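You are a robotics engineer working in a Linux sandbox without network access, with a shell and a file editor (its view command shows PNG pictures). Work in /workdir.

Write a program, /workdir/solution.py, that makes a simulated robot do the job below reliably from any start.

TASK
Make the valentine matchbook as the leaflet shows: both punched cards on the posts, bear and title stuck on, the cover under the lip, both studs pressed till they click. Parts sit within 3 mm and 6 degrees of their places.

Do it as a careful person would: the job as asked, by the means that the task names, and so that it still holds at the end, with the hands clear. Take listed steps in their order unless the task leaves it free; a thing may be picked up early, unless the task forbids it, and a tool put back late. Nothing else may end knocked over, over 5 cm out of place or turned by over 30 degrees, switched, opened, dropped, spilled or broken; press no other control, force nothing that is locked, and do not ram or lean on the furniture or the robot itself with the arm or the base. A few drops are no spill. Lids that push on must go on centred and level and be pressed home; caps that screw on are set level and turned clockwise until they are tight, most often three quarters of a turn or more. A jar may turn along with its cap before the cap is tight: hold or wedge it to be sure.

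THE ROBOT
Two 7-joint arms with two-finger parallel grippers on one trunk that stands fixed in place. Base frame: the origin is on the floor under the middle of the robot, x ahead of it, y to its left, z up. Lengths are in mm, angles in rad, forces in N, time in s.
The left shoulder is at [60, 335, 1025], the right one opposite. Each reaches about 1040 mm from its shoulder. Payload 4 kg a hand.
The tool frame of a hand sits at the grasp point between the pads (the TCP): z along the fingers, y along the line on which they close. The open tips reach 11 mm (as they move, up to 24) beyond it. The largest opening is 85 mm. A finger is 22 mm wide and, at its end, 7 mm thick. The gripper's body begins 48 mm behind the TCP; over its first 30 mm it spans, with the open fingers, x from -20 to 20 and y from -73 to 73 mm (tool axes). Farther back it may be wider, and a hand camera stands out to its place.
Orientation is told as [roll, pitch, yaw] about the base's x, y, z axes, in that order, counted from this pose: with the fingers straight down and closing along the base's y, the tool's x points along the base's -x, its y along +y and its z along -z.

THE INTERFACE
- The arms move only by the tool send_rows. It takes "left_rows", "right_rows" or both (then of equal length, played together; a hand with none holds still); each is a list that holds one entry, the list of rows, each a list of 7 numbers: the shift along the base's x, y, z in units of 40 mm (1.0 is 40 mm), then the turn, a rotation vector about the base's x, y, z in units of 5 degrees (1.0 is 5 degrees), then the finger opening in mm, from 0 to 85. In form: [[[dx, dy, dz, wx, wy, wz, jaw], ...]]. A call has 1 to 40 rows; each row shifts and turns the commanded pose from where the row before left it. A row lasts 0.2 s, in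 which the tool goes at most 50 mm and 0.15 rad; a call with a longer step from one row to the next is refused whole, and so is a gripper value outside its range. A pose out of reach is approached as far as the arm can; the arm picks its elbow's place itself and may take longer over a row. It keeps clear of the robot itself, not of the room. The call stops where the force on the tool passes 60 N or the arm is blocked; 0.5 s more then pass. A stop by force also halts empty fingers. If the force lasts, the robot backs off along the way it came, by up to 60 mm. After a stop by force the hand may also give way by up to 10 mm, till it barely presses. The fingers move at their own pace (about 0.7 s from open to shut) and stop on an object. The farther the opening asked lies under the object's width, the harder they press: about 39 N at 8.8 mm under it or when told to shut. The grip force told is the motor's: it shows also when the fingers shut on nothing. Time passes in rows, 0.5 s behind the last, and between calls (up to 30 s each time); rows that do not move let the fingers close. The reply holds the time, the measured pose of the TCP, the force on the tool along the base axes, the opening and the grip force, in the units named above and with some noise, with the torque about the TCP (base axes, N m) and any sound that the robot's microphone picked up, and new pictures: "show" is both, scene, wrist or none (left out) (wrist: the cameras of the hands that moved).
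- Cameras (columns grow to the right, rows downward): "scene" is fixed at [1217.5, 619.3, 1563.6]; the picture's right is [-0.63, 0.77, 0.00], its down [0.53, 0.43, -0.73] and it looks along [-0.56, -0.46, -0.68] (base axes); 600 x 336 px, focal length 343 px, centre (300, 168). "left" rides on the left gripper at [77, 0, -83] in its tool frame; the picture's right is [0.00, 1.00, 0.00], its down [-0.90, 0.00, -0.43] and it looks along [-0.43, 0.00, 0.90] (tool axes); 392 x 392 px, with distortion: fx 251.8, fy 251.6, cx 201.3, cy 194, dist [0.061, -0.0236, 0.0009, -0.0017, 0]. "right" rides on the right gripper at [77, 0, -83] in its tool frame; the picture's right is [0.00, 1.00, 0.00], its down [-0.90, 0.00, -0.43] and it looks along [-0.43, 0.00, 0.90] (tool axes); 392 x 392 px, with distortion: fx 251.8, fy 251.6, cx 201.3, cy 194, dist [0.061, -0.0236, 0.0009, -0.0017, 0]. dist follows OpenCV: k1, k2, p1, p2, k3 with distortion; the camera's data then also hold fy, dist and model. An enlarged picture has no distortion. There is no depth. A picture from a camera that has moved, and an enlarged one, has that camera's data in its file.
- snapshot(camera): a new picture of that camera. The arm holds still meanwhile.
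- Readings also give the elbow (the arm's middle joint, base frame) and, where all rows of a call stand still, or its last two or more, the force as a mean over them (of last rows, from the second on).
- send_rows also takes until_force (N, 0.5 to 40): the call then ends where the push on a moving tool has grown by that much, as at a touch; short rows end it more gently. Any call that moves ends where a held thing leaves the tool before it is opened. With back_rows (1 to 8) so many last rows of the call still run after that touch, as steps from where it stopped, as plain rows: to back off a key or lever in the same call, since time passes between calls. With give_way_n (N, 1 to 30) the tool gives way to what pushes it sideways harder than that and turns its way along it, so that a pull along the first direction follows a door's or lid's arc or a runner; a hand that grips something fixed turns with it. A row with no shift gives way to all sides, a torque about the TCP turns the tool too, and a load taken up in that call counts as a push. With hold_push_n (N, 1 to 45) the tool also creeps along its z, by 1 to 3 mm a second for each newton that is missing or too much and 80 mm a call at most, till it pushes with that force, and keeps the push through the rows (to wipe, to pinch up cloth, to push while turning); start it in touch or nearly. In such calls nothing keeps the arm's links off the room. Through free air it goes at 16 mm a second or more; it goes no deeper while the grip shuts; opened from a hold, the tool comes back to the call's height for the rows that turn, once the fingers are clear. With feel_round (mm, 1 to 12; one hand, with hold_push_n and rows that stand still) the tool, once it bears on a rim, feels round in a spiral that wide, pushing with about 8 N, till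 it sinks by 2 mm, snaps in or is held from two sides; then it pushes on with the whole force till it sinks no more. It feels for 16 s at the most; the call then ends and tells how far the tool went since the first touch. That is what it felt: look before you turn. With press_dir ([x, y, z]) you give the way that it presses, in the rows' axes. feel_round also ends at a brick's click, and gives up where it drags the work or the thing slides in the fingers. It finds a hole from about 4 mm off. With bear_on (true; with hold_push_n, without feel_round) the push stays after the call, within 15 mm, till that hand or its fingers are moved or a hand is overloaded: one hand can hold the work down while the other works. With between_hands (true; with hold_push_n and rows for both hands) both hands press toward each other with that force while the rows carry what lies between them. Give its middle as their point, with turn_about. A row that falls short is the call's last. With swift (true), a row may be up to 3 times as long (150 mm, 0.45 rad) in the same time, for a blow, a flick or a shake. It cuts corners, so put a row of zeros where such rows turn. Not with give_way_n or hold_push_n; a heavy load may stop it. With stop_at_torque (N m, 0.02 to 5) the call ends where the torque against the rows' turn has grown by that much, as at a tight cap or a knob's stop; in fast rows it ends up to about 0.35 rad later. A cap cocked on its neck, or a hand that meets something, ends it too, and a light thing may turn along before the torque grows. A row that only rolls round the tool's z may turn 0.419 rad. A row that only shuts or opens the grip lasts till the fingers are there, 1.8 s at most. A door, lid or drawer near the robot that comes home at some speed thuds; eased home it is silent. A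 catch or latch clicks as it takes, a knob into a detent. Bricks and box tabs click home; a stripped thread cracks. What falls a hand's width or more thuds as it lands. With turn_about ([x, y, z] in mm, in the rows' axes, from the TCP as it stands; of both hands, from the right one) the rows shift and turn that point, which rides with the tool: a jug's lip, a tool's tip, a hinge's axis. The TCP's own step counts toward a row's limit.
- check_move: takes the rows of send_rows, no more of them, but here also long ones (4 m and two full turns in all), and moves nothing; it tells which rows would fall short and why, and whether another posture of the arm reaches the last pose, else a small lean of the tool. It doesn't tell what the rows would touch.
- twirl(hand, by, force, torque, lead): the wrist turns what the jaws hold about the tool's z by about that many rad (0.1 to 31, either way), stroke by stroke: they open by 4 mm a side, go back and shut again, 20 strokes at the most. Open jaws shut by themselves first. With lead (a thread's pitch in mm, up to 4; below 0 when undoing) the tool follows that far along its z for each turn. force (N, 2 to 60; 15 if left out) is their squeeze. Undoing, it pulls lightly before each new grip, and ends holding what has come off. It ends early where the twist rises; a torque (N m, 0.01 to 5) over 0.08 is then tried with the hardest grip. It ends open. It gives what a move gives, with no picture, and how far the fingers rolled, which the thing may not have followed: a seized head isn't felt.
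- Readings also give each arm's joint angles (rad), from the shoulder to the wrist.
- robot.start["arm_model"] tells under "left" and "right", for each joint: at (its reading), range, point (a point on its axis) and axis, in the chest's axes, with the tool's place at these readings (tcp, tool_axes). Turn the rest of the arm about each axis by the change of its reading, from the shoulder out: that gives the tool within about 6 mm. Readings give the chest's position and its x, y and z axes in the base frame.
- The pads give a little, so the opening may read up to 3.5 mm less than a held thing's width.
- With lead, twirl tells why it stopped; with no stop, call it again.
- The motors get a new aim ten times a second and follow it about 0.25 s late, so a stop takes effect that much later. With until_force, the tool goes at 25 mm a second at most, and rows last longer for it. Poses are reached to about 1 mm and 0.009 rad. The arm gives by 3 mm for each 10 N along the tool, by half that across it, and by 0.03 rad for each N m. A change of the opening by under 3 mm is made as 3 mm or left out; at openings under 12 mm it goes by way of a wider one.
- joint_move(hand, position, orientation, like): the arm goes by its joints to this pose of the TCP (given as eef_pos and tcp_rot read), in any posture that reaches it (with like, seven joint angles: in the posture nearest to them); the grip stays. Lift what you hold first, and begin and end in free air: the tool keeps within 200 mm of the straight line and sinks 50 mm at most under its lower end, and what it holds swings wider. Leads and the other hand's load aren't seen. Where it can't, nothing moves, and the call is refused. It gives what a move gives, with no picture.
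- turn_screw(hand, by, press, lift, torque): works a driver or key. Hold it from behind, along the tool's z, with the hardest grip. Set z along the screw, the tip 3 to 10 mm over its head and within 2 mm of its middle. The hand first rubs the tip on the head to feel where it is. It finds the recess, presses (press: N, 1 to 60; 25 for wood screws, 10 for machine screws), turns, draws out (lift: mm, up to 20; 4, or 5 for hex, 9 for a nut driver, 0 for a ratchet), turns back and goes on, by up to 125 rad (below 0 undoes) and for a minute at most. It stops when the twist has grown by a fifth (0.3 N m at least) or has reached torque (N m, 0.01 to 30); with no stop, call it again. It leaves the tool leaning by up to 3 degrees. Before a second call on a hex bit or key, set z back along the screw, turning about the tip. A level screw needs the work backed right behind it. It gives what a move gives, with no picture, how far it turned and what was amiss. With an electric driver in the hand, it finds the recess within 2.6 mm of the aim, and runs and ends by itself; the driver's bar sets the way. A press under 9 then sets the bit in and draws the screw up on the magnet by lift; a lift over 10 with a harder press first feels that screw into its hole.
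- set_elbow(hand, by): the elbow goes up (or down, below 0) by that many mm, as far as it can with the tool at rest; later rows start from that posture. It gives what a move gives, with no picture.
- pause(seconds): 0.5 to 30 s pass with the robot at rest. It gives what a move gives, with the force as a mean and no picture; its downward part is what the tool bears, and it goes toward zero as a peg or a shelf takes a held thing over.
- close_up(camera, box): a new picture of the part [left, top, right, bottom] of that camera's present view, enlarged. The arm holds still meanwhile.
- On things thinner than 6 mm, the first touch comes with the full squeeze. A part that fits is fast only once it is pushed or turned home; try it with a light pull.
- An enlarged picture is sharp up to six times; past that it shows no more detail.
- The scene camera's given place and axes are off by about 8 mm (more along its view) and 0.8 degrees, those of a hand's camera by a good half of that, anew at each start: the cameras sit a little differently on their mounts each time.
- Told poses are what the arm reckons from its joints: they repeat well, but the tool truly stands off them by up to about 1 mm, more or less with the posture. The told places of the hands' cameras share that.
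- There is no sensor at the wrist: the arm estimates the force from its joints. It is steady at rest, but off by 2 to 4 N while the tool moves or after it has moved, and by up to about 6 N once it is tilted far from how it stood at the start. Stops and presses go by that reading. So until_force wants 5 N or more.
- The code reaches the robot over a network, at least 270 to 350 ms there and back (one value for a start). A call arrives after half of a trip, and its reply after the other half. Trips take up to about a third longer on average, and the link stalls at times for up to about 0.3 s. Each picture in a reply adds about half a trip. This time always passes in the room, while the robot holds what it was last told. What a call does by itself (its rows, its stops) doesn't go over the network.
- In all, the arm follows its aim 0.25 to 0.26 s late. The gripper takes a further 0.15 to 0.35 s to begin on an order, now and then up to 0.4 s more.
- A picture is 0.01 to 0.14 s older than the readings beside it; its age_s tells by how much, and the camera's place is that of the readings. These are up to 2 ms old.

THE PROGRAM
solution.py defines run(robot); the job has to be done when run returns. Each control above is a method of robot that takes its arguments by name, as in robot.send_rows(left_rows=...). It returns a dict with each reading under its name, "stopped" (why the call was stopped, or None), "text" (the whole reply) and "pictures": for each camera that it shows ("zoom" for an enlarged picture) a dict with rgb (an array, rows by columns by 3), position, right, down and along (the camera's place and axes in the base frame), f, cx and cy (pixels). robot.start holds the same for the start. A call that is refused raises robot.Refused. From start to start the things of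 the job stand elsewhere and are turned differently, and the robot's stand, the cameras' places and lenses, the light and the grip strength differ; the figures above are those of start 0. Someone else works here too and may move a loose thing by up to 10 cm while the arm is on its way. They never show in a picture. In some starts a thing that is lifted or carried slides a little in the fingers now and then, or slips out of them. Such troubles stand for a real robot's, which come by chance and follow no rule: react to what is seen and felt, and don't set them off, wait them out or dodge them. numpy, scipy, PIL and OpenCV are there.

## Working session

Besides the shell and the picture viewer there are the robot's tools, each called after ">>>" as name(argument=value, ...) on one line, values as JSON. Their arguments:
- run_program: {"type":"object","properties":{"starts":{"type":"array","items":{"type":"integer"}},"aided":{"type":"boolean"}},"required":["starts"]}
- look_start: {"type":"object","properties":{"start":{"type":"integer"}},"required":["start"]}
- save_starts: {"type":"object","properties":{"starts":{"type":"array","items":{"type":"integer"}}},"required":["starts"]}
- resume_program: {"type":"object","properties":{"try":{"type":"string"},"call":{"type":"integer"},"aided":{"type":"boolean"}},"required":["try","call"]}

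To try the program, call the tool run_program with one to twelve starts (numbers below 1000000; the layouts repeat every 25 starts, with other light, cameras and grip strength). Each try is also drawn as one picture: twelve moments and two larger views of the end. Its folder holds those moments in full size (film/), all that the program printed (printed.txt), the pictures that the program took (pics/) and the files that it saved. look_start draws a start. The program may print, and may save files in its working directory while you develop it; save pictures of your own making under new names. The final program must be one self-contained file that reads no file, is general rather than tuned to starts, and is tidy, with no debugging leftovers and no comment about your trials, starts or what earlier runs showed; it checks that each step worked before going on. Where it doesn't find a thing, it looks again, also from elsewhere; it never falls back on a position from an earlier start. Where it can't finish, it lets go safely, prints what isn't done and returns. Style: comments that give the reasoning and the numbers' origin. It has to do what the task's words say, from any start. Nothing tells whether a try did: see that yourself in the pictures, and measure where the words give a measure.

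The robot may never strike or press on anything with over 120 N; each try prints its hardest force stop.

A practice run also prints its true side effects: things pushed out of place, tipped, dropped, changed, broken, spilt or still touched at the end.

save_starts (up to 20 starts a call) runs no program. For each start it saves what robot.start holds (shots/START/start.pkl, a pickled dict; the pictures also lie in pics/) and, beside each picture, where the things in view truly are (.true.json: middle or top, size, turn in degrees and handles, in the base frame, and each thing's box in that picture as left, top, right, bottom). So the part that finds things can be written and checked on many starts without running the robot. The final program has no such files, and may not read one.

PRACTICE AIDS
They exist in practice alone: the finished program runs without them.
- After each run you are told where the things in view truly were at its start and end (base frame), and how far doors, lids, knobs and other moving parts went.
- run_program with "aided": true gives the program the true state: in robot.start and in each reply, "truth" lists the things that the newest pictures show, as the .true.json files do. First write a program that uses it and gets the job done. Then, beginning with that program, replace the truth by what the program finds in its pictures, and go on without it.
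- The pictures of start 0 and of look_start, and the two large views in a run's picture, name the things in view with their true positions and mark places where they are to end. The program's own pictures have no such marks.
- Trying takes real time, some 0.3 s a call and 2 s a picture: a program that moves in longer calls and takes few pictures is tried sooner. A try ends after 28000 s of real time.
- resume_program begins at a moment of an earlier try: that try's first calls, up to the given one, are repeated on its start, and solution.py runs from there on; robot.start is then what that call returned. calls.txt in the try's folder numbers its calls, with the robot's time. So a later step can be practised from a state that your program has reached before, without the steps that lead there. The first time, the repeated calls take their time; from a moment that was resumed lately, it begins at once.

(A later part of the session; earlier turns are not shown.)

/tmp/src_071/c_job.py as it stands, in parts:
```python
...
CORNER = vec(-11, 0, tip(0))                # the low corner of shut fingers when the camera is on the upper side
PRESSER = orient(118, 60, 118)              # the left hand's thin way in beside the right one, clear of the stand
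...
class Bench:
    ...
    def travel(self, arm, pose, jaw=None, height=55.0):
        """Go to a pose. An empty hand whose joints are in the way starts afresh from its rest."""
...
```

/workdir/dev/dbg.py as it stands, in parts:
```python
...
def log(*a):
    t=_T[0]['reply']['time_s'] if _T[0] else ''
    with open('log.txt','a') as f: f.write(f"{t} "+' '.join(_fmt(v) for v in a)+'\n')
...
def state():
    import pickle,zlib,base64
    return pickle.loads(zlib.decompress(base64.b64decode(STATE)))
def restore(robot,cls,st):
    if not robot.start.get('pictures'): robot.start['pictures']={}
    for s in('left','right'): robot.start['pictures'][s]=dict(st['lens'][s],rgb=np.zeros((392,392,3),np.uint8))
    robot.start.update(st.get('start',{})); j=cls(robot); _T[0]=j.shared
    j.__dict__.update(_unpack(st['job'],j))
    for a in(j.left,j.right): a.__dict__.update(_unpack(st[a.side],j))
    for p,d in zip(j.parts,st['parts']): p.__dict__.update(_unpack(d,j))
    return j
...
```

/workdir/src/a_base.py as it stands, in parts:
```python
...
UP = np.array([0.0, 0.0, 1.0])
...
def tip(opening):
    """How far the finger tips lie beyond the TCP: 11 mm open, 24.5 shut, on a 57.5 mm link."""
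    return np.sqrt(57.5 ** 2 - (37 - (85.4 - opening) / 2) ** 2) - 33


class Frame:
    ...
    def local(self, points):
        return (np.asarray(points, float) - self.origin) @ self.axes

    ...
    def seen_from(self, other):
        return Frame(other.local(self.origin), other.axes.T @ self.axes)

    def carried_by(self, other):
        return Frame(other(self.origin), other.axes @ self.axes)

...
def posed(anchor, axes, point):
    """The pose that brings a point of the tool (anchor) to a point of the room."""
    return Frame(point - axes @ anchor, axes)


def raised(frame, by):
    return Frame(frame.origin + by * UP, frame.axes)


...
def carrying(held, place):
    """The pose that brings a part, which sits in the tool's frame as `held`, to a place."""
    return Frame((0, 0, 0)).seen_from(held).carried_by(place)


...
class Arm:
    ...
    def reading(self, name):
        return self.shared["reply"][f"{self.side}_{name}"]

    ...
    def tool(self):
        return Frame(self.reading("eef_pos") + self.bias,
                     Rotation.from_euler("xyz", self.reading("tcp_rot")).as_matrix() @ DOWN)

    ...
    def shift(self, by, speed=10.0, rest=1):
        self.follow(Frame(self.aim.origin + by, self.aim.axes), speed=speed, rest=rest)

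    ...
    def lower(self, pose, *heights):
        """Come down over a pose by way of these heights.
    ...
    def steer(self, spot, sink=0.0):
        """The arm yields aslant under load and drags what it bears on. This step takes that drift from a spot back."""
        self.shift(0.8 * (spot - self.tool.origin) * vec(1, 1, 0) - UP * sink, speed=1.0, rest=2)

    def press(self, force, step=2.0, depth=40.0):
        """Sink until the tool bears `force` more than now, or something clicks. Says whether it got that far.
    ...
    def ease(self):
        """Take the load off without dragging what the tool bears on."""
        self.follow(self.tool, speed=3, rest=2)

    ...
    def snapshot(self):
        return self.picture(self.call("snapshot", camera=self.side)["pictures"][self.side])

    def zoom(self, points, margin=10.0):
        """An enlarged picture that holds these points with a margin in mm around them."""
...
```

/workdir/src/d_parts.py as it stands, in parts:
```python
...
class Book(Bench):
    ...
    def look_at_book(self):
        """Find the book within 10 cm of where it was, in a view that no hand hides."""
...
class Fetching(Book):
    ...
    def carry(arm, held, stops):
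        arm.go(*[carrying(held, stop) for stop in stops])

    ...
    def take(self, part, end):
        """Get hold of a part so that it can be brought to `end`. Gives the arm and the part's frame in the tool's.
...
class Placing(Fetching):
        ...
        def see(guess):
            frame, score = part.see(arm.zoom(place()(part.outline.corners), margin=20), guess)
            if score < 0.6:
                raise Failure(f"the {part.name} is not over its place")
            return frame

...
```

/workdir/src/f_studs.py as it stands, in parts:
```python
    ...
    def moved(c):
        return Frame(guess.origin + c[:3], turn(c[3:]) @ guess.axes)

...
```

```bash
cd /workdir; cat src/f_studs.py; cat dev/e8.py; cat dev/build.sh; cat dev/lg.sh; cat dev/sm.sh
```

```text
# ---------------------------------------------------------------- studs

# A stud's frame lies in the middle of its head, z pointing away from the pin. Rims: radius and height.
HEAD = np.array([radius * heading(a) + z * UP for radius, z in ((7, -5.3), (7, 2.8), (5.2, 5.3)) for a in range(0, 360, 15)])
PIN = 11.0                                  # from the head's middle to the pin's point
# It can rest on its pin, on pin and rim, on its side, on its bevel or on its top.
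RESTS = [turn(tilt * heading(a)) for tilt in (0, 43, 90, 137, 180) for a in range(0, 360, 15 if tilt % 180 else 360)]
ROUND = np.array([heading(a)[:2] for a in range(0, 360, 15)]).T
HOLDER = Outline(box(-7, 7, -7, 7), 8.5, holes=[(0, 0, 1.75)], spacing=1)
PINCHED = Outline([np.clip(7 * heading(a)[:2], (-7, -6.2), (7, 6.2)) for a in range(0, 360, 10)], 7.0)
JAW = 22                                    # the opening in which a stud is taken or left
OVERHEAD = 36                               # at this lean the camera looks straight down on a stud in the fingers


def red_blobs(redness, pixel):
    """Patches of a stud's size, as (row, column) pairs, cut out in several ways.

    Red print that touches a stud is parted from it by a higher level, or trimmed off where it is under 5 mm wide.
    """
    for level, trim in itertools.product((0.15, 0.21, 0.27, 0.33, 0.37), (0, 2.4 / pixel)):
        red = binary_fill_holes(redness > level)        # highlights and lettering are no gaps
        _, cores, stats, _ = cv2.connectedComponentsWithStats(np.uint8(widened(~red, trim) == 0))
        for k in np.flatnonzero(stats[:, 4] * pixel ** 2 > 15):
            blob = np.argwhere(widened(cores == k, 1.5 * trim) * red)
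            if (len(blob) * pixel ** 2 > 80 and np.ptp(blob, axis=0).max() * pixel < 24
                    and np.percentile(redness[tuple(blob.T)], 75) > level + 0.04):
                yield blob


def overhang(picture, extent, stud):
    """By how many mm the head at this frame sticks out of a silhouette, in each direction."""
    return ((picture.pixels(stud(HEAD)) @ ROUND).max(0) - extent) * picture.pixel_size(stud.origin)


def silhouette(picture, point, reach, turns):
    """How far the head near a point extends in 24 directions, in pixels: the red patch that fits one of the turns best."""
    pixel, rated = picture.pixel_size(point), []
    models = np.array([overhang(picture, 0, Frame(point, axes)) for axes in turns])
    for blob in red_blobs(picture.redness(), pixel):
        extent = ((blob[:, ::-1] + 0.5) @ ROUND).max(0) + 0.35 / pixel      # its rounded edge is not quite as red
        shifts = (models - extent * pixel) @ ROUND.T / 12
        errors, distance = np.abs(models - extent * pixel - shifts @ ROUND).mean(1), np.linalg.norm(shifts[0])
        if distance < reach:
            rated.append((errors.min() + 0.02 * distance, extent))
    if not rated:
        raise Failure("no stud is to be seen where one should be")
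    best = min(rating for rating, _ in rated)
    return next(extent for rating, extent in rated if rating < best + 0.15)     # in doubt, the one that is least cut


def fit_stud(views, guess, freedom):
    """Fit the head to (picture, silhouette) pairs. Gives its frame and the mean misfit in mm."""
    def moved(c):
        return Frame(guess.origin + c[:3], turn(c[3:]) @ guess.axes)

    def errors(c):
        return np.concatenate([overhang(*view, moved(c)) for view in views])

    change = np.zeros(6)
    for weigh in (lambda r: r / 3, tamed):
        change = least_squares(lambda c: np.r_[weigh(errors(c) / 0.3), c / freedom], change, method="lm").x
    return moved(change), np.abs(errors(change)).mean()


def unlikeness(views, stud):
    """How badly the stud's turn fits: the outlines' misfit in mm without shift and swell, less a bonus for the pin.

    The outline hardly tells the head's top from its underside. The pin does, unless the head hides it.
    """
    free = np.column_stack([*ROUND, np.ones(24)])
    shape = np.eye(24) - free @ np.linalg.pinv(free)
    pin = stud(np.outer(np.linspace(6.5, 10, 8), -UP))
    brass = [np.median(np.nan_to_num(picture.sample(picture.yellowness(), pin))) for picture, _ in views
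             if stud.local(picture.eye.origin)[2] < 0.42 * np.linalg.norm(stud.local(picture.eye.origin))]
    return np.mean([np.abs(shape @ overhang(*view, stud)) for view in views]) - (np.clip(max(brass), 0, 0.1) if brass else 0.05)


def stature(axes):
    """How high the middle of a stud that is turned so lies over the ground."""
    return -(np.vstack([HEAD, -PIN * UP]) @ axes[2]).min()


def pin_at(held, axes, point):
    """The pose near these axes in which the held stud stands upright with its point there."""
    return posed(held(0, 0, -PIN), turn(np.degrees(np.cross(axes @ held.axes[:, 2], UP))) @ axes, point)


class Studs(Folds):
    """The studs lie about, standing or toppled. They are first stood in the holders, out of the hands' way."""

    def __init__(self, robot):
        super().__init__(robot)
        self.parked = {}                    # holder's place -> frame of the stud in it
        self.strays = []                    # points at which other studs were seen
        self.fastened = []                  # x of the posts that have their stud

    def obstacles(self, but):
        """What stands on the board, as boxes; a stud at `but` is left out."""
        boxes = grown(self.things()[2:], 1, 0.5)
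        for point in self.strays + [stud.origin for stud in self.parked.values()]:
            x, y, z = self.board.local(point)
            if not near(point, but):
                boxes.append((x - 8, x + 8, y - 8, y + 8, z + 9, 0))
        return boxes

    def settled(self):
        """Where the studs are that need no more looking for."""
        return [stud.origin for stud in self.parked.values()] + [self.book(x, 43, STUD_TOP - 5) for x in self.fastened]

    def survey(self, shift):
        """Look over the board and the table round it for red things of a stud's size; `shift` varies the views."""
        found = []
        for y in (shift - 190, shift + 70):
            picture = self.overview(y)
            plane, eye = self.board.moved((-15, y, -2)), picture.eye.origin
            redness = flatten(picture, picture.redness(), plane, 150, 150, 1.0)
            for blob in red_blobs(redness, 1.0):
                low = plane(*blob.mean(0) - 150, 0)
                high = low + (eye - low) * 14 / (eye - low)[2]      # on the book it lies that much higher
                on_book = np.all(np.abs(self.book.local(high)[:2]) < (35, 53))
                found.append((np.percentile(redness[tuple(blob.T)], 75), high if on_book else low))
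        points = [point for strength, point in sorted(found, key=lambda entry: -entry[0]) if strength > 0.24]
        self.parked = {spot: stud for spot, stud in self.parked.items() if any(near(stud.origin, p) for p in points)}
        self.strays = []
        for point in points:
            if not any(near(point, other) for other in self.settled() + self.strays):
                self.strays.append(point)
        log("strays", *[self.board.local(p) for p in self.strays])

    def overview(self, y):
        """A picture of the board round this y: from the front, or from the right while the left hand is on the lip."""
        view = (-90, 320, 25, -90) if self.left.busy else (-20, 360, 10, 180)
        self.make_way(self.right)
        self.travel(self.right, self.viewpoint(self.right, self.board(0, y, 0), *view, aside=25), jaw=85)
        return self.right.snapshot()

    def inspect(self, point, swings):
        """How a stud lies, from two views: from above with the hand swung by 0, from a side with it swung by 90."""
        arm, views = self.right, []
        self.make_way(arm)
        toward = -90 if self.left.busy else bearing(arm.shoulder - point)
        for swing in swings:
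            self.travel(arm, self.viewpoint(arm, point, toward + swing, 160, 30, toward, aside=25), jaw=85)
            picture = arm.zoom(point, 30)
            views.append((picture, silhouette(picture, point, 20, RESTS)))
        middle = fit_stud(views, Frame(point), vec(20, 20, 20, 0.01, 0.01, 0.01))[0].origin
        stud = min((Frame(middle, axes) for axes in RESTS), key=lambda stud: unlikeness(views, stud))
        stud, error = fit_stud(views, stud, vec(20, 20, 20, 0.01, 0.01, 10))
        if error > 0.6 or any(near(middle, other) for other in self.settled()):
            raise Failure("the red thing is not a loose stud")
        # Two views give the height to 2 mm only; the surface that it rests on gives it better.
        place = self.board.local(stud.origin) - stature(stud.axes) * UP
        levels = list(heights(self.things(), place + 5 * np.c_[ROUND.T, np.zeros(24)]))
        levels += [HOLDER_FLOOR for spot in HOLDERS if np.linalg.norm(place[:2] - spot) < 3]
        off = min(np.subtract(levels, place[2]), key=lambda off: abs(off - 1))      # its top shines, so it is seen too low
        stud = fit_stud(views[:1], raised(stud, off if abs(off - 1) < 3 else max(1, min(levels) - place[2])), vec(5, 5, 0.01, 0.01, 0.01, 5))[0]
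        log("stud", self.board.local(stud.origin), stud.axes[:, 2], "error", error, "ground", place[2])
        return stud

    def stud_grips(self, stud, parking):
        """Poses in which to pinch a stud, each with the hand's lean when it puts the stud down.

        The hand turns a stud by a quarter turn at most, as it goes from leaning 60 degrees one way to 35 the other.
        """
        def grip(yaw, lean, dip=0, depth=None, aside=0):
            depth = depth or min(4.5 if tilt < 20 else 5.5, stature(stud.axes) - 1.5)   # to the head's rim, but off the ground
            return pinch(stud.origin + aside * heading(yaw), orient(yaw, lean, yaw), 14, depth), lean - dip

        tilt, head = np.degrees(np.arccos(np.clip(stud.axes[2, 2], -1, 1))), bearing(stud.axes[:, 2])
        if tilt < 20:
            yield from (grip(yaw, lean) for lean in (OVERHEAD, 15, 50) for yaw in self.yaws())
        elif tilt < 160:
            dip, leans = (tilt, (60, 40, 20, -35, -20)) if parking else (tilt - 90, (0, 20, -20, 40, -35, 60))
            yield from (grip(head + 90 - 90 * way, lean, way * dip) for lean in leans for way in (1, -1)
                        if -36 < lean - way * dip < 61)
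        elif not parking:
            yield from (grip(yaw, 60, 90) for yaw in self.yaws())
        if not parking:                     # in a tight spot any grip will do to get it out, best a square one
            yaws = sorted(head + np.arange(0, 360, 10), key=lambda yaw: abs((yaw - head + 45) % 90 - 45))
            yield from (grip(yaw, lean, 0, depth, aside) for depth in (None, 2, 0.5) for yaw in yaws
                        for lean, aside in ((0, 0), (27, 0), (-27, 0), (40, 0), (0, 8), (0, -8)))

    def yaws(self):
        return [self.board.yaw - 90 + a for a in sorted(range(-180, 180, 15), key=abs)]

    def stud_moves(self, stud, holder):
        """Free moves (arm, grip, pose and stud's frame at the end): into a holder, else onto the open mat."""
        def fits(pose):
            return all(self.free(arm, raised(pose, up), opening, boxes, 0.5) for up, opening in ((0, 14), (0, JAW), (22, JAW)))

        boxes = self.obstacles(stud.origin)
        for (grip, lean), arm in itertools.product(self.stud_grips(stud, holder is not None), self.hands()):
            held = stud.seen_from(grip)
            height = MAT + stature(orient(0, lean) @ held.axes)
            ends = [holder(0, 0, 8)] if holder else [self.board(-68, y, height) for y in (-70, -10, 50)]
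            for end, end_yaw in itertools.product(ends, self.yaws()) if fits(grip) else ():
                pose = posed(held.origin, orient(end_yaw, lean, end_yaw), end)
                lowest = self.board.local(pose(hand_balls(JAW)[:, :3]))[:, 2].min()
                pose = raised(pose, max(0, MAT + 1.5 - lowest))
                if fits(pose) and self.apart(arm.between(grip, pose, 20), 14):
                    yield arm, grip, pose, Frame(end, pose.axes @ held.axes)

    def plan_stud(self, stud, holder):
        """A move into the holder, else one after which there is such a move, else any into the open."""
        to_the_mat = list(itertools.islice(self.stud_moves(stud, None), 60))
        for move in itertools.chain(self.stud_moves(stud, holder),
                                    (move for move in to_the_mat if any(self.stud_moves(move[3], holder))), to_the_mat):
            log("plan", move[0].side, move[0].lean_and_yaw(move[1].axes), move[0].lean_and_yaw(move[2].axes), self.board.local(move[3].origin))
            return move
        raise Failure("no hand can take the stud as it lies")

    @staticmethod
    def see_stud(picture, guess, spread, reach=8.0):
        """Correct a stud's place sideways, and a lying one's bearing. A poor outline leaves the guess as it is."""
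        freedom = vec(spread, spread, 0.01, 0.01, 0.01, 5 if abs(guess.axes[2, 2]) < 0.9 else 0.01)
        stud, error = fit_stud([(picture, silhouette(picture, guess.origin, reach, [guess.axes]))], guess, freedom)
        log("see stud", stud.origin - guess.origin, rotvec(stud.axes @ guess.axes.T), error)
        return stud if error < 0.7 else guess

    def pick_stud(self, arm, stud, grip):
        """Gives the stud's frame in the tool's."""
        self.travel(arm, raised(grip, 22), jaw=JAW, height=30)
        seen = self.see_stud(arm.zoom(stud.origin, 22), stud, 5)
        arm.lower(grip.seen_from(stud).carried_by(seen), 8, 3, 0)
        held = seen.seen_from(arm.tool)
        held.origin[1] = 0                  # the fingers bring it to the middle
        arm.seize(14.5, 0)                  # 14 mm across, 16 from top to point
        arm.shift(7 * UP, speed=4)
        return held

    def ferry(self, arm, held, goal):
        """Carry a stud slowly and as low as the things on the board allow, so that it stays near if it falls."""
        def lift(pose):
            return next((up for up in range(0, 60, 2) if clearance(raised(pose, up).seen_from(self.board), balls, boxes) > 4), 60)

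        start, goal = (Frame(pose(held.origin), pose.axes) for pose in (arm.tool, goal))
        balls, boxes = np.vstack([hand_balls(14), [*held.origin, PIN]]), ROOM + self.obstacles(start.origin)
        poses = [posed(held.origin, step.axes, step.origin) for step in arm.between(start, goal, 10)]
        lifts = maximum_filter1d([lift(pose) for pose in poses], 5)         # the arm lags by a row or two
        arm.go(*map(raised, poses, lifts), speed=12)

    def peer(self, arm, held, axes, hole):
        """Hold the stud short of a hole so that one picture shows both. Gives it and the stud's frame in the tool's."""
        pose = pin_at(held, axes, hole - 24 * heading(bearing(axes[:, 0])) + 5 * UP)
        self.ferry(arm, held, pose)
        arm.lower(pose, 3, 0)
        stud = held.carried_by(arm.tool)
        picture = arm.zoom([hole, stud.origin], 13)
        if axes[2, 0] > 0:                  # only from above does its rim show between the fingers
            rim = Frame(stud(0, 0, 2), turn(arm.tool.yaw * UP))
            # In the fingers' shadow it is darker than all around it, as well as redder.
            red, green = picture.red(), picture.rgb[..., 1]
            seen, agree = fit(picture, np.minimum(red - 1.6 * green, 0) - 0.7 * green, rim, PINCHED, 3,
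                              vec(2, 0.4, 0.01, 0.01, 0.01, 0.01))
            log("held stud", seen.seen_from(rim).origin, agree.mean()); keep("peer", picture, rim=rim)
            held = Frame(stud.origin + seen.origin - rim.origin, stud.axes).seen_from(arm.tool)
        truth(arm.robot, "press stud", cam=arm.side)
        return picture, held

    def park(self, arm, held, axes, holder):
        def depth():
            return -holder.local(held.carried_by(arm.tool)(0, 0, -PIN))[2]

        picture, held = self.peer(arm, held, axes, holder.origin)
        holder, agree = fit(picture, picture.red(), holder, HOLDER, 3.5, vec(4, 4, 1.5, 0.01, 0.01, 3))
        log("holder", holder.seen_from(self.board), agree.mean())
        if agree.mean() < 0.5:
            raise Failure("the holder is not where it should be")
        arm.lower(pin_at(held, axes, holder.origin), 4, 2.5, 1.5)
        arm.press(4, step=2.5, depth=10)
        log("in holder", depth(), arm.reading("ft_force"))
        if depth() < 2:
            arm.feel_round()
            log("felt round", depth(), arm.reading("ft_force"))
        arm.ease()
        arm.release(JAW)
        arm.shift(22 * UP, speed=6)
        truth(arm.robot, "press stud", cam=arm.side)

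    def stand_up(self, point, swings):
        """Bring the stud near this point into a free holder."""
        def room(spot):
            place = self.board(*spot, 0)
            return min([60] + [np.linalg.norm(other - place) for other in self.strays if not near(other, point)]) + near(place, point)

        spot = max((spot for spot in HOLDERS if spot not in self.parked), key=room)
        holder = self.board.moved((*spot, HOLDER_TOP))
        for _ in range(6):
            stud = self.inspect(point, swings)
            self.strays = [other for other in self.strays if not near(other, stud.origin)]
            if stud.axes[2, 2] > 0.9 and np.linalg.norm(holder.local(stud.origin)[:2]) < 4:
                self.parked[spot] = stud
                return
            arm, grip, pose, end = self.plan_stud(stud, holder)
            self.make_way(arm)
            held = self.pick_stud(arm, stud, grip)
            if near(end.origin, holder.origin):
                self.park(arm, held, pose.axes, holder)
            else:
                self.ferry(arm, held, pose)
                arm.lower(pose, 5, 0)
                arm.release(JAW)
                arm.send([], rest=5)        # let it come to rest between the fingers
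                arm.shift(22 * UP, speed=6)
            point = end.origin
        raise Failure("the stud does not stay as it is put")

    def in_the_way(self, point):
        """Whether a stray stud lies where the fingers go to take a parked one or to press it in."""
        return (np.all(np.abs(self.book.local(point)[:2]) < (45, 60))
                or any(np.linalg.norm((point - stud.origin)[:2]) < 35 for stud in self.parked.values()))

    def gather_studs(self, count):
        """See to it that so many studs stand in the holders. One is enough if it sets the left hand free."""
        failures = 0
        while failures < 8:
            before = len(self.parked)
            with self.guarded():
                self.survey((0, 0, -50, 50)[failures % 4])
                enough = self.parked and self.left.busy and (failures >= 4 or not any(map(self.in_the_way, self.strays)))
                if enough or len(self.parked) >= count:
                    return
                if self.strays:             # glare may spoil the view from above, so every other try does without
                    self.stand_up(self.strays[failures // 2 % len(self.strays)], (-90 * (failures % 2), 90))
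            failures += len(self.parked) <= before
        raise GiveUp("a stud cannot be found or stood up")

    def fasten(self, x):
        """Press a stud from a holder into the post at x."""
        def point():
            return socket.local(held.carried_by(arm.tool)(0, 0, -PIN))

        if len(self.parked) + len(self.fastened) < 2:       # one has fallen, and may lie in the way
            self.gather_studs(2 - len(self.fastened))
        arm, axes = self.right, self.book.axes @ orient(-90, OVERHEAD, -90)
        stud = self.parked.pop(min(self.parked))
        held = self.pick_stud(arm, stud, pinch(stud.origin, axes, 14, 4.5))
        drift = np.zeros(3)                 # by how much the point went astray when it missed
        for _ in range(3):
            picture, held = self.peer(arm, held, axes, self.book(x, 43, LIP_TOP))
            socket = self.see_socket(picture, x)
            lip = np.nanmedian(picture.sample(picture.redness(), plane_grid(self.book.moved((x, 37, LIP_TOP)), 4, 2, 1)))
            log("lip check", lip)
            if lip < 0.1:
                raise Failure("the red lip does not lie over the post and the cover")
            snaps = self.shared["snaps"]
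            arm.lower(pin_at(held, axes, socket(-drift)), 5, 3.5, 2.5)
            log("over socket", point())
            arm.press(5, depth=16)
            log("entered", point(), arm.reading("ft_force"))
            drift += point() * (1, 1, 0)
            if point()[2] < -0.5:
                arm.press(22)
                log("pressed", point(), arm.reading("ft_force"))
            arm.ease()
            if self.shared["snaps"] > snaps:
                self.fastened.append(x)
                arm.release(JAW)
                arm.shift(22 * UP, speed=6)
                return
            arm.shift(10 * UP, speed=3)
        raise Failure("the stud does not click into its post")
def job(robot):
    if 'STATE' in globals():
        st=state(); j=restore(robot,Matchbook,st)
        if st['name']=='trouble':
            j.resume=NAMES.index(short(j.now))
            if not j.left.busy: j.look_at_book()
        else: j.resume=NAMES.index(st['name'])+1
    else:
        j=Matchbook(robot); _T[0]=j.shared
    if 'prepare' in globals(): prepare(j)
    j.make()
def prepare(j):
    send=Arm.send; on=[False]
    def s(self,rows,rest=1,**o):
        send(self,rows,rest,**o)
        t=j.book.local(self.tool(-11,0,tip(self.jaw)))
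        if t[2]<25 and abs(t[0])<60 and abs(t[1]+35)<30:
            r=j.left.robot.snapshot(camera='right'); T={q['name']:q for q in r.get('truth',[])}
            log('     ',self.side,'jaw',self.jaw,'L',j.book.local(j.left.tool(CORNER)),j.left.reading('ft_force'),'R',j.book.local(j.right.tool(-11,0,tip(j.right.jaw))),j.right.reading('ft_force'),
                'spine',T.get('matchbook wrap spine',{}).get('now'),T.get('matchbook wrap front cover',{}).get('now'))
    Arm.send=s
#!/bin/bash
# build.sh [experiment] [run checkpoint-or-time]: the latter two embed a saved state and print the call to resume from
cd /workdir; cat src/*.py dev/dbg.py ${1:-dev/e1.py} > solution.py
if [ -n "$2" ]; then python3 - "$2" "$3" <<'P'
import sys,glob,base64
d=glob.glob(f'/workdir/runs/{sys.argv[1]}')[0]
f=sorted(glob.glob(f'{d}/s*{sys.argv[2]}*.st'))[-1]; t=float(f.split('/s')[-1].split('_')[0])
open('/workdir/solution.py','a').write(f'\nSTATE={base64.b64encode(open(f,"rb").read())!r}\n')
print(f,''.join(l for l in open(d+'/calls.txt') if f" {t} " in l)[:400])
P
fi
python3 -m py_compile solution.py; true
#!/bin/bash
# lg.sh run start [from-checkpoint] [exclude-regex]
sed -n "/${3:-CHECKPOINT setup}/,\$p" /workdir/runs/$1_start$2/log.txt | grep -v -E "^[0-9.]+ rest |rated|NEAR|unwound${4:+|$4}" | python3 -c "
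import sys
for l in sys.stdin:
    l=l.rstrip()
    print(l[:12]+' CRASH '+l[-260:] if 'CRASH' in l else l[:190])"
#!/bin/bash
# sm.sh run [extra-regex]: troubles and outcome of each start
for d in /workdir/runs/$1_start*; do echo "== $(basename $d)"; grep -A1 -E 'TROUBLE' $d/log.txt | grep -v '^--' | cut -c1-260; grep -E "CRASH" $d/log.txt | python3 -c "
import sys
for l in sys.stdin: print('CRASH',l.strip()[-230:])"; [ -n "$2" ] && grep -E "$2" $d/log.txt | cut -c1-200; grep -E 'DONE' $d/log.txt; done; true
```

```bash
cd /workdir; ls runs | tail -8; dev/lg.sh 077 105 '.' | tail -60; cat dev/dbg.py | head -120
```

```text
075_start106
075_start91
075_start92
075_start93
075_start94
075_start95
076_start105
077_start105
717.5 book coarse <[-4.48, -2.49, 7.3] y-0.34 t0.0> 0.87
717.5 book <[-3.4, 0.58, -0.14] y0.70 t0.0> 83
717.5    TRUE wrap foot fold:101.3 | wrap front cover:92.5 | wrap lip:76.6 | wrap spine:87.0 | wrap:[637, -81, 768] y-179.0 t0
717.5 misplaced title <[-60.27, -229.56, -5.77] y-0.69 t0.0>
722.7 locate title <[-59.92, -263.71, 3.23] y0.01 t0.0> 0.90
731.2 gripped right [0.0, 0.0, 0.0] 3.20 56.00 16.40 [0.05, -0.19, -0.29] [-0.5, 1.0, 0.7]
735.8       right jaw 53.00 L [-148.21, 513.68, 306.87] [-0.3, -0.3, -0.6] R [0.18, -34.33, 15.24] [-1.9, 1.6, -0.1] spine 87.00 92.50
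735.8 book <[-3.46, -0.33, -0.31] y0.69 t0.0> 48
745.9       right jaw 53.00 L [-21.12, 8.28, 38.23] [1.4, -0.1, 0.9] R [-0.67, -34.61, 13.14] [-2.5, 1.7, 0.7] spine 87.00 92.50
748.0       right jaw 53.00 L [-21.12, 8.18, 38.23] [1.3, 0.0, 0.9] R [-0.07, -35.46, 9.23] [-1.5, 1.9, 1.7] spine 87.00 92.50
750.0       right jaw 53.00 L [-21.12, 8.18, 38.33] [1.4, -0.1, 0.9] R [-0.05, -35.78, 6.69] [-1.2, 2.5, 1.1] spine 87.00 92.50
750.0 lowered [-0.04, -0.53, 1.6] [-1.2, 2.5, 1.1]
752.6       left jaw 0 L [0.75, -32.1, 22.82] [0.2, 0.2, -0.6] R [-0.06, -35.88, 6.79] [-1.3, 2.5, 1.0] spine 87.00 92.50
755.4       left jaw 0 L [-0.89, -32.74, 12.09] [1.3, 0.9, 2.5] R [-0.05, -35.78, 6.79] [-1.1, 2.5, 0.9] spine 87.00 92.50
757.5       left jaw 0 L [-0.59, -32.74, 11.49] [1.1, 0.6, 2.3] R [-0.05, -35.78, 6.79] [-1.1, 2.6, 0.9] spine 87.00 92.50
759.7       left jaw 0 L [-0.67, -32.68, 10.72] [1.6, -0.4, 3.3] R [-0.05, -35.78, 6.69] [-1.1, 2.6, 0.6] spine 87.00 92.50
761.9       left jaw 0 L [-0.82, -32.38, 10.23] [1.9, -1.0, 4.9] R [-0.25, -35.48, 6.29] [-1.4, 3.1, -0.6] spine 87.50 93.30
764.2       left jaw 0 L [-0.51, -32.55, 10.08] [1.6, -0.7, 6.4] R [0.1, -35.68, 6.19] [-1.1, 2.6, -1.6] spine 87.10 93.80
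766.3       left jaw 0 L [-0.51, -32.77, 9.93] [0.3, 0.1, 7.9] R [-0.08, -35.72, 6.08] [-1.1, 1.5, -2.0] spine 85.10 95.70
766.3 pinned [-0.51, 2.23, 0.93] [0.3, 0.1, 7.9] [-1.1, 1.5, -2.0]
769.2       right jaw 63.00 L [-0.97, -32.77, 8.51] [1.1, -2.0, 3.4] R [-0.32, -36.93, 8.2] [-1.3, 2.1, 0.6] spine 81.50 99.20
771.2       right jaw 63.00 L [-0.97, -32.87, 8.51] [1.2, -2.2, 3.3] R [-0.18, -37.14, 7.0] [-1.5, 2.1, 0.8] spine 80.60 100.10
773.2       left jaw 0 L [-1.16, -32.06, 8.41] [0.6, -2.3, 3.8] R [-0.18, -37.04, 7.0] [-1.7, 2.1, 0.7] spine 85.90 94.80
775.5       left jaw 0 L [-0.94, -33.32, 7.96] [0.3, -2.3, 7.1] R [-0.28, -37.03, 7.1] [-1.6, 2.1, 0.5] spine 66.70 113.70
775.5 pressed [-0.94, 1.68, -1.04] [0.3, -2.3, 7.1]
778.0       left jaw 0 L [-0.78, -32.13, 12.58] [0.7, -0.5, 0.0] R [-0.18, -37.14, 7.0] [-1.5, 1.9, 0.5] spine 73.50 105.80
780.0       left jaw 0 L [-0.88, -32.13, 12.48] [0.7, -0.5, 0.0] R [-0.18, -37.14, 7.0] [-1.6, 2.0, 0.5] spine 73.50 105.80
782.3       left jaw 0 L [-1.28, -32.12, 24.18] [0.8, -0.8, 0.3] R [-0.18, -37.04, 7.0] [-1.6, 1.9, 0.7] spine 73.50 105.80
784.9 stripper [-1.7, 1.9, 0.5] [-0.22, -2.04, -2.0]
795.2 book coarse <[-3.46, -0.33, 7.3] y0.69 t0.0> 0.88
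795.2 book <[-2.67, 1.26, -0.08] y0.07 t0.0> 91
795.2    TRUE wrap foot fold:101.3 | wrap front cover:105.8 | wrap lip:76.6 | wrap spine:73.5 | wrap:[637, -78, 768] y-180.0 t0
795.2 misplaced title <[-0.5, -2.0, 0.0] y0.00 t0.0>
795.2 CHECKPOINT title
795.2    TRUE red press stud:[619, -35, 780] y154.0 t0 | red press stud:[655, -35, 780] y-27.0 t0 | title sticker:[637, -116, 777] y180.0 t1
795.2    HINGE end spine 73.5 cover 105.8 foot 101.3 lip 76.6 | [637.0, -78.0, 768.0] y-180.0 t0
795.2 DONE


def _fmt(v):
    if isinstance(v, Frame): return f"<{np.round(v.origin,2).tolist()} y{v.yaw:.2f} t{np.degrees(np.arccos(min(1,abs(v.axes[2,2])))):.1f}>"
    if isinstance(v, np.ndarray): return str(np.round(v,2).tolist())
    if isinstance(v, (float,np.floating)): return f"{v:.2f}"
    return str(v)
_T=[None,None]
def log(*a):
    t=_T[0]['reply']['time_s'] if _T[0] else ''
    with open('log.txt','a') as f: f.write(f"{t} "+' '.join(_fmt(v) for v in a)+'\n')
def truth(robot,*names,r=None,cam='scene'):
    r=r or robot.snapshot(camera=cam); out=[]
    for t in r.get('truth',[]):
        if any(n in t['name'] for n in names):
            nm=t['name'].replace('matchbook ','').replace('padded ','').replace('punched ','')
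            out.append(f"{nm}:{t['now']}" if 'now' in t else f"{nm}:{[int(v) for v in t['centre']]} y{t['yaw']} t{t['tilt']}")
    log('   TRUE',' | '.join(sorted(out)))
import json as _json
def _enc(v):
    if isinstance(v,Frame): return {'F':[v.origin.tolist(),v.axes.tolist()]}
    if isinstance(v,np.ndarray): return {'A':v.tolist()}
    return v
def _dec(v):
    if isinstance(v,dict) and 'F' in v: return Frame(v['F'][0],np.array(v['F'][1]))
    if isinstance(v,dict) and 'A' in v: return np.array(v['A'])
    return v
def _pack(v):
    if isinstance(v,Frame): return ('#F',v.origin,v.axes)
    if isinstance(v,Arm): return ('#A',v.side)
    if isinstance(v,Picture): return ('#P',{k:_pack(x) for k,x in vars(v).items() if k!='rgb'})
    if isinstance(v,dict): return {k:_pack(x) for k,x in v.items()}
    if isinstance(v,(list,tuple)): return type(v)(_pack(x) for x in v)
    return v
def _unpack(v,j):
    if isinstance(v,tuple) and v and isinstance(v[0],str) and v[0][:1]=='#':
        if v[0]=='#F': return Frame(v[1],v[2])
        if v[0]=='#A': return getattr(j,v[1])
        p=Picture.__new__(Picture); p.__dict__.update(_unpack(v[1],j)); p.rgb=p.data['rgb'].astype(np.float32); return p
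    if isinstance(v,dict): return {k:_unpack(x,j) for k,x in v.items()}
    if isinstance(v,(list,tuple)): return type(v)(_unpack(x,j) for x in v)
    return v
def checkpoint(j,name):
    import pickle,zlib
    t=j.shared['reply']['time_s']; name=short(name)
    st={'name':name,'time':t,'job':_pack({k:v for k,v in vars(j).items() if k not in('shared','left','right','parts')}),
        'parts':[_pack({k:getattr(p,k) for k in('frame','face','lost')}) for p in j.parts],
        **{a.side:_pack({k:v for k,v in vars(a).items() if k not in('robot','shared','lens','home')}) for a in(j.left,j.right)},
        'start':{k:_T[1][k] for k in('arm_model','chest position')},'lens':{a.side:{k:v for k,v in a.lens.items() if k!='rgb'} for a in(j.left,j.right)}}
    open(f's{t:06.1f}_{name}.st','wb').write(zlib.compress(pickle.dumps(st)))
    if name!='trouble': log('CHECKPOINT',name)
    if name=='bear': truth(j.left.robot,'punched','bear',cam='right')
    if name=='title': truth(j.left.robot,'title','press stud',cam='right'); hinges(j.left.robot,'end'); log('DONE')
def state():
    import pickle,zlib,base64
    return pickle.loads(zlib.decompress(base64.b64decode(STATE)))
def restore(robot,cls,st):
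    if not robot.start.get('pictures'): robot.start['pictures']={}
    for s in('left','right'): robot.start['pictures'][s]=dict(st['lens'][s],rgb=np.zeros((392,392,3),np.uint8))
    robot.start.update(st.get('start',{})); j=cls(robot); _T[0]=j.shared
    j.__dict__.update(_unpack(st['job'],j))
    for a in(j.left,j.right): a.__dict__.update(_unpack(st[a.side],j))
    for p,d in zip(j.parts,st['parts']): p.__dict__.update(_unpack(d,j))
    return j
def hinges(robot,tag=''):
    r=robot.snapshot(camera='scene'); T={t['name']:t for t in r.get('truth',[])}
    for c in('left','right'):
        if not all('matchbook wrap '+n in T for n in('spine','front cover','foot fold','lip')):
            T.update({t['name']:t for t in robot.snapshot(camera=c).get('truth',[])})
    g=lambda n:T.get('matchbook wrap '+n,{}).get('now'); w=T.get('matchbook wrap',{})
    log(f"   HINGE {tag} spine {g('spine')} cover {g('front cover')} foot {g('foot fold')} lip {g('lip')} | {w.get('centre')} y{w.get('yaw')} t{w.get('tilt')}")
def log_reply(arm,reply):
    extra=[l for l in reply['text'].split('\n') if l and not l.startswith(('time_s','left_','right_','chest','left joints allow','right joints allow')) and 'stops so far' not in l]
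    q=np.degrees(arm.reading('joint angles')); lim=np.array([175,126,175,145,175,117,175])
    if (np.abs(q)>lim-8).any() or q[3]<12: extra.append('NEAR LIMIT')
    if extra: log('   REPLY',arm.side,' / '.join(extra)[:330],'q',np.degrees(arm.reading('joint angles')).round(),'tool',arm.tool.origin)

NAMES=['setup','parts','parked','blue','pink','bear','folded','stud1','stud2','title']
def short(name):
    return next((n for n,k in zip(NAMES,['finding the wrap','finding the parts','standing','blue','pink','bear','folding','first stud','second stud','title']) if k in name),name)
def where():
    import traceback,sys
    return '>'.join(f'{f.name}:{f.lineno}' for f in traceback.extract_tb(sys.exc_info()[2]))[-200:]
def run(robot):
    _T[1]=robot.start
    try: job(robot)
    except Exception as e: log('CRASH',where(),repr(e))
_K=[0]
def keep(tag,picture,**kw):
    import pickle; _K[0]+=1; t=_T[0]['reply']['time_s']
    pickle.dump((picture.data,picture.arm.mount,picture.arm.bias,picture.arm.skew,{k:_enc(v) for k,v in kw.items()}),open(f'k{t:06.1f}_{tag}.pkl','wb'))
VERBOSE=False
def print(*a,**k): pass
```

```bash
cd /workdir; ls start0/pics; ls dev/*.png; dev/lg.sh 076 105 '.' | tail -60
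```

```text
000_left.json
000_left.png
000_right.json
000_right.png
000_scene.json
000_scene.png
dev/leaf34.png
717.5 book coarse <[-4.48, -2.49, 7.3] y-0.34 t0.0> 0.88
717.5 book <[-3.44, 0.58, -0.14] y0.70 t0.0> 84
717.5    TRUE wrap foot fold:101.3 | wrap front cover:92.5 | wrap lip:76.6 | wrap spine:87.0 | wrap:[637, -81, 768] y-179.0 t0
717.5 misplaced title <[-60.25, -229.56, -5.77] y-0.70 t0.0>
722.6 locate title <[-59.92, -263.71, 3.23] y0.01 t0.0> 0.90
731.4 gripped right [0.0, 0.0, 0.0] 3.20 56.00 16.40 [0.15, -0.29, 0.21] [-1.4, 2.0, -0.1]
736.3       right jaw 53.00 L [-148.07, 513.49, 306.97] [0.8, -1.0, -0.2] R [0.09, -35.44, 15.41] [-1.1, 2.3, -1.4] spine 87.00 92.50
736.3 book <[-3.56, 1.03, -0.24] y0.72 t0.0> 52
746.4       right jaw 53.00 L [-20.48, 7.77, 38.55] [0.6, 0.0, 1.2] R [-0.41, -35.08, 13.81] [-2.1, 2.3, -0.3] spine 87.00 92.50
748.5       right jaw 53.00 L [-20.5, 7.76, 38.55] [0.8, -0.2, 1.1] R [-0.78, -35.01, 9.19] [-1.3, 2.5, 0.2] spine 87.00 92.50
750.3       right jaw 53.00 L [-20.48, 7.77, 38.45] [0.7, 0.0, 1.1] R [-0.39, -35.32, 7.39] [-2.5, 2.9, 0.5] spine 87.00 92.50
750.3 lowered [-0.07, 0.02, 1.8] [-2.5, 2.9, 0.5]
753.0       left jaw 0 L [-0.62, -31.66, 22.15] [0.6, 1.0, 0.9] R [-0.49, -35.32, 7.49] [-2.5, 2.7, 0.6] spine 87.00 92.50
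755.6       left jaw 0 L [-0.03, -31.84, 12.53] [1.0, 0.6, 1.9] R [-0.49, -35.32, 7.49] [-2.6, 3.0, 0.7] spine 87.00 92.50
757.7       left jaw 0 L [0.34, -31.84, 11.82] [0.4, -0.1, 1.1] R [-0.49, -35.32, 7.49] [-2.4, 2.8, 0.7] spine 87.00 92.50
759.8       left jaw 0 L [0.04, -31.73, 10.92] [0.9, -0.8, 2.3] R [-0.49, -35.32, 7.39] [-2.4, 3.0, 0.1] spine 87.00 92.50
761.9       left jaw 0 L [0.14, -31.98, 10.05] [1.1, -0.6, 4.3] R [-0.43, -35.32, 6.79] [-2.0, 2.6, -1.3] spine 87.00 92.50
764.2       left jaw 0 L [0.22, -31.99, 9.78] [0.9, -0.4, 5.9] R [-0.33, -35.37, 6.58] [-2.0, 2.3, -2.7] spine 87.30 93.00
764.2 pinned [0.22, 3.01, 0.78] [0.9, -0.4, 5.9] [-2.0, 2.3, -2.7]
766.7       right jaw 63.00 L [-0.04, -31.67, 8.55] [1.9, 0.1, 2.7] R [-0.18, -36.81, 9.09] [-2.4, 2.8, 1.1] spine 83.50 97.20
768.6       right jaw 63.00 L [0.06, -31.77, 8.55] [1.9, -0.2, 2.5] R [-0.28, -36.9, 6.79] [-1.8, 2.9, 1.0] spine 83.50 97.20
770.5       left jaw 0 L [0.06, -31.77, 8.55] [1.9, -0.2, 2.5] R [-0.28, -36.9, 6.89] [-1.6, 2.9, 0.9] spine 83.50 97.20
772.8       left jaw 0 L [0.06, -31.77, 8.35] [2.1, -0.2, 3.9] R [-0.28, -36.9, 6.89] [-1.7, 2.8, 1.0] spine 83.50 97.30
774.9       left jaw 0 L [0.31, -32.14, 8.21] [2.1, -0.4, 5.3] R [-0.28, -36.9, 6.89] [-1.6, 2.8, 0.9] spine 81.00 99.80
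777.0       left jaw 0 L [0.24, -32.15, 8.13] [2.9, -1.3, 5.5] R [-0.28, -36.9, 6.89] [-1.5, 2.9, 0.9] spine 78.20 102.50
777.0 pressed [0.24, 2.85, -0.87] [2.9, -1.3, 5.5]
779.0       left jaw 0 L [0.14, -32.35, 8.03] [2.6, -1.8, 5.0] R [-0.28, -36.9, 6.89] [-1.7, 2.7, 0.9] spine 74.20 106.40
781.0       left jaw 0 L [-0.21, -32.05, 8.11] [2.4, -1.1, 4.9] R [-0.28, -36.9, 6.89] [-1.7, 2.6, 0.8] spine 73.10 107.50
783.2       left jaw 0 L [-0.18, -31.88, 8.18] [2.0, -0.5, 4.0] R [-0.28, -36.9, 6.89] [-1.7, 2.6, 0.9] spine 73.00 107.50
785.1       left jaw 0 L [-0.18, -31.88, 8.18] [2.0, -0.5, 4.0] R [-0.28, -36.9, 6.89] [-1.7, 2.9, 0.8] spine 73.00 107.60
787.0       left jaw 0 L [-0.26, -31.87, 8.35] [2.3, -0.6, 2.4] R [-0.28, -36.9, 6.89] [-1.6, 2.8, 0.7] spine 73.20 107.30
788.9       left jaw 0 L [-0.26, -31.87, 8.35] [2.0, -0.4, 2.1] R [-0.28, -36.9, 6.89] [-1.5, 2.6, 0.8] spine 73.20 107.30
791.3       left jaw 0 L [-0.34, -32.04, 20.43] [0.6, -0.1, -1.3] R [-0.28, -36.9, 6.89] [-1.6, 2.8, 1.1] spine 74.00 105.30
793.8 stripper [-1.6, 2.6, 1.1] [-0.28, -1.9, -2.11]
804.3 book coarse <[-3.54, -0.97, 7.3] y0.72 t0.0> 0.89
804.3 book <[-2.97, -0.25, -0.31] y0.48 t0.0> 91
804.3    TRUE wrap foot fold:101.3 | wrap front cover:104.9 | wrap lip:76.6 | wrap spine:74.4 | wrap:[637, -80, 768] y-180.0 t0
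804.3 misplaced title <[-0.5, -0.0, 0.0] y0.00 t0.0>
804.3 CHECKPOINT title
804.3    TRUE red press stud:[619, -37, 780] y154.0 t0 | red press stud:[655, -37, 780] y-26.0 t0 | title sticker:[637, -116, 777] y-179.0 t1
804.3    HINGE end spine 74.4 cover 104.9 foot 101.3 lip 76.6 | [637.0, -80.0, 768.0] y-180.0 t0
804.3 DONE
```

```bash
cd /workdir; grep -h -B2 -A1 "peeled" runs/*/log.txt | cut -c1-200 | tail -40; ls dev/*.py | xargs grep -l -i "glue\|peel"; ls *.md notes* 2>/dev/null
```

```text
477.2 locate bear <[-0.01, 36.49, 4.8] y0.75 t0.0> 0.94
485.8 gripped right [0.0, -8.0, 0.0] 2.60 24.80 18.70 [0.32, 0.58, 0.17] [2.2, 0.8, -1.1]
505.7 peeled [2.2, 1.5, -1.8] [0.42, 0.08, 9.77]
512.9 book <[1.7, 0.67, -0.17] y-0.09 t0.0> 85
--
513.3 scraped [0.59, 0.02, -1.62] [-0.0, -0.0, -3.5] [0.2, 0.7, 3.5] [45.0, 0.0, -90.0]
516.8 gripped right [0.0, -8.0, 0.0] 1.60 24.80 19.10 [0.19, -0.28, -0.82] [0.7, 0.7, 3.0]
538.2 peeled [1.2, 0.5, -1.6] [-0.21, 0.12, 7.78]
545.4 book <[1.34, 1.18, -0.17] y0.44 t0.0> 85
--
486.6 scraped [0.01, -0.41, -1.93] [-0.24, -0.64, -3.5] [1.0, 2.5, 3.9] [45.0, 0.0, -90.0]
491.0 gripped right [0.0, -8.0, 0.0] 1.60 23.90 32.70 [-0.89, -0.71, -0.73] [0.6, 1.4, 3.5]
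512.8 peeled [0.3, 0.2, -1.9] [-0.39, -0.71, 7.37]
519.9 book <[3.81, 2.03, -0.14] y-0.00 t0.0> 89
```

View /workdir/dev/leaf34.png

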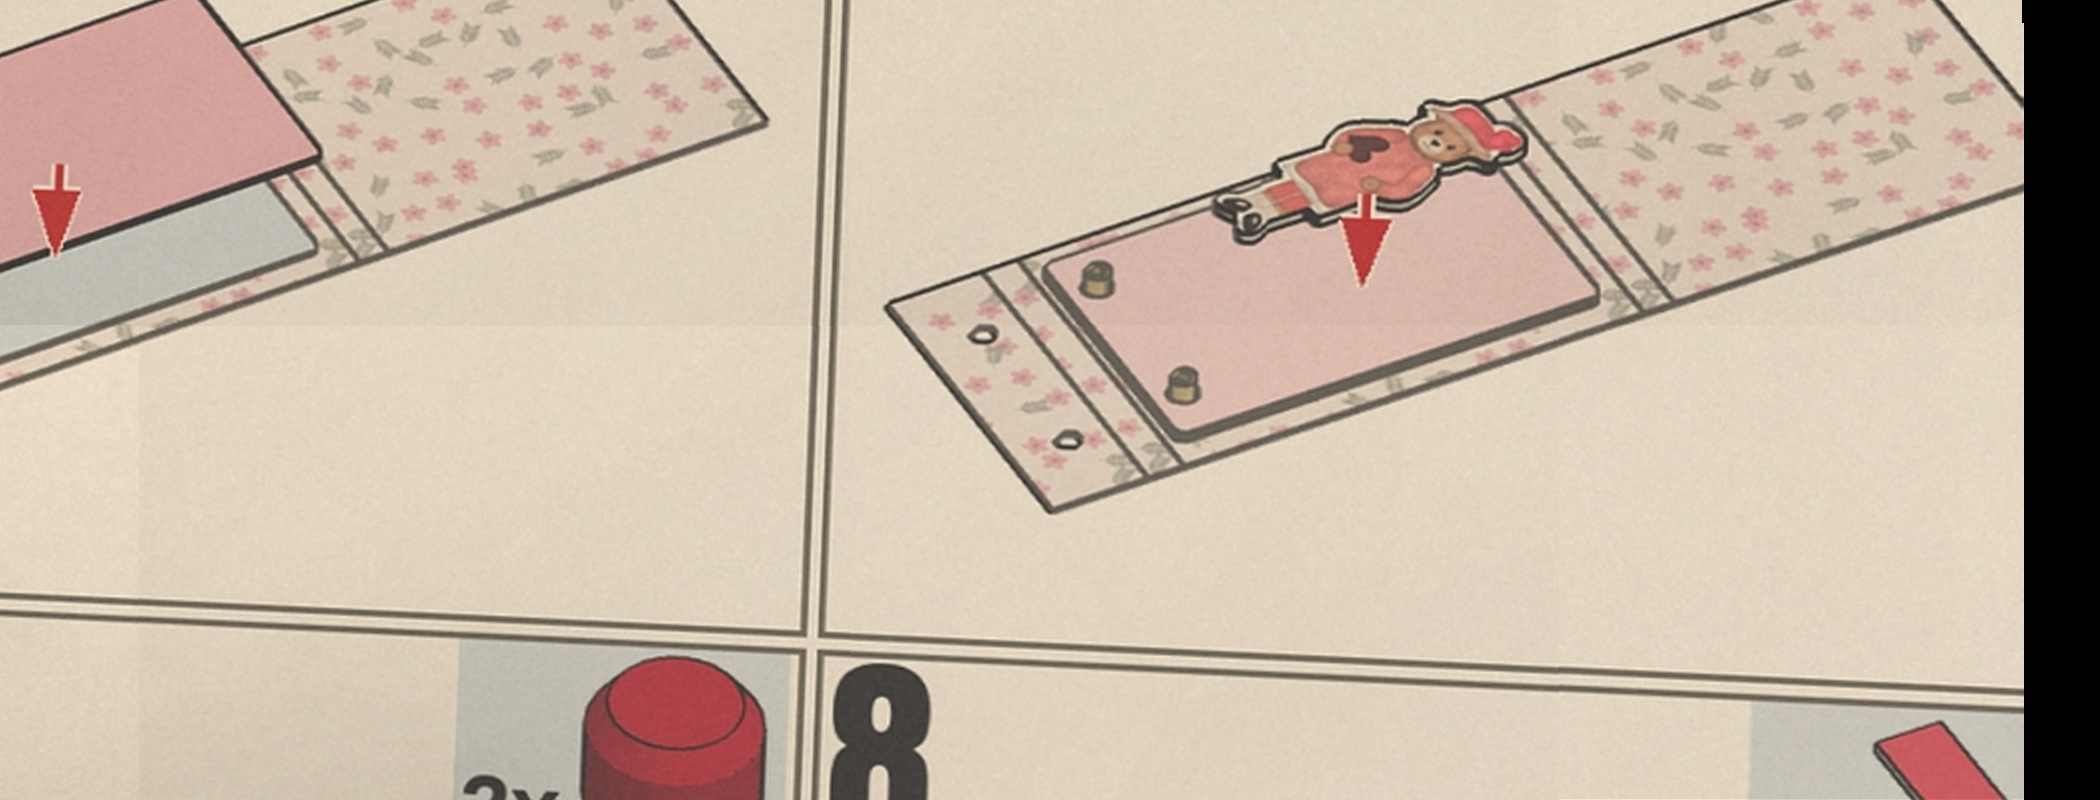

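```bash
cd /workdir; cat > dev/e9.py <<'E'
def job(robot):
    st=state(); j=restore(robot,Matchbook,st); self=j
    part=j.parts[3]; arm=j.right; left=j.left; gap=1.6
    def place(): return self.book.moved(part.place)
    def pin(x,y,z): return posed(CORNER, self.book.axes @ PRESSER, place()(x, part.pin + y, z))
    def show(tag):
        r=robot.snapshot(camera='right'); T={q['name']:q for q in r.get('truth',[])}
        ti=next((q for n,q in T.items() if 'title' in n),{}); w=T.get('matchbook wrap',{})
        log(tag,'L',j.book.local(left.tool(CORNER)),left.reading('ft_force'),'R',j.book.local(arm.tool(-11,0,tip(arm.jaw))),arm.reading('ft_force'),
            'spine',T.get('matchbook wrap spine',{}).get('now'),'title',ti.get('centre'),'wrap',w.get('centre'),w.get('tilt'))
    self.look_at_book()
    held = self.take(part, place())[1]
    stops = [self.board.moved((x, y, 0)) for x, y in part.route] + [place()]
    level = place().origin[2] + 10
    self.carry(arm, held, [raised(frame, level - frame.origin[2]) for frame in [part.frame] + stops])
    self.travel(left, pin(-20, 40, 30), jaw=0)
    for force in (1.0,3,6,10):
        arm.lower(carrying(held, place()), 4, gap if force==1 else 0.8)
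        left.lower(pin(0,0,gap),12,2)
        base=left.support+arm.support; spot=left.tool.origin; show('base')
        for _ in range(20):
            left.steer(spot,0.7)
            show('  press')
            if left.support+arm.support-base>=force and j.book.local(left.tool(CORNER))[2]<10.3: break
        left.ease(); left.shift(6*UP,speed=3)
        left.lower(pin(0,16,-2),8,2); left.press(3,step=1)
        show('held')
        try:
            for _ in range(7):
                arm.shift(1.0*UP,speed=1,rest=2); show('  pull')
        except Failure as f: log('FAIL',f); break
        left.ease(); left.shift(10*UP,speed=3)
        held=part.see(arm.zoom(place()(part.outline.corners), margin=20), held.carried_by(arm.tool))[0].seen_from(arm.tool)
E
dev/build.sh dev/e9.py 075_start105 stud2
```

```text
/workdir/runs/075_start105/s0707.8_stud2.st 339 707.8 s send_rows
```

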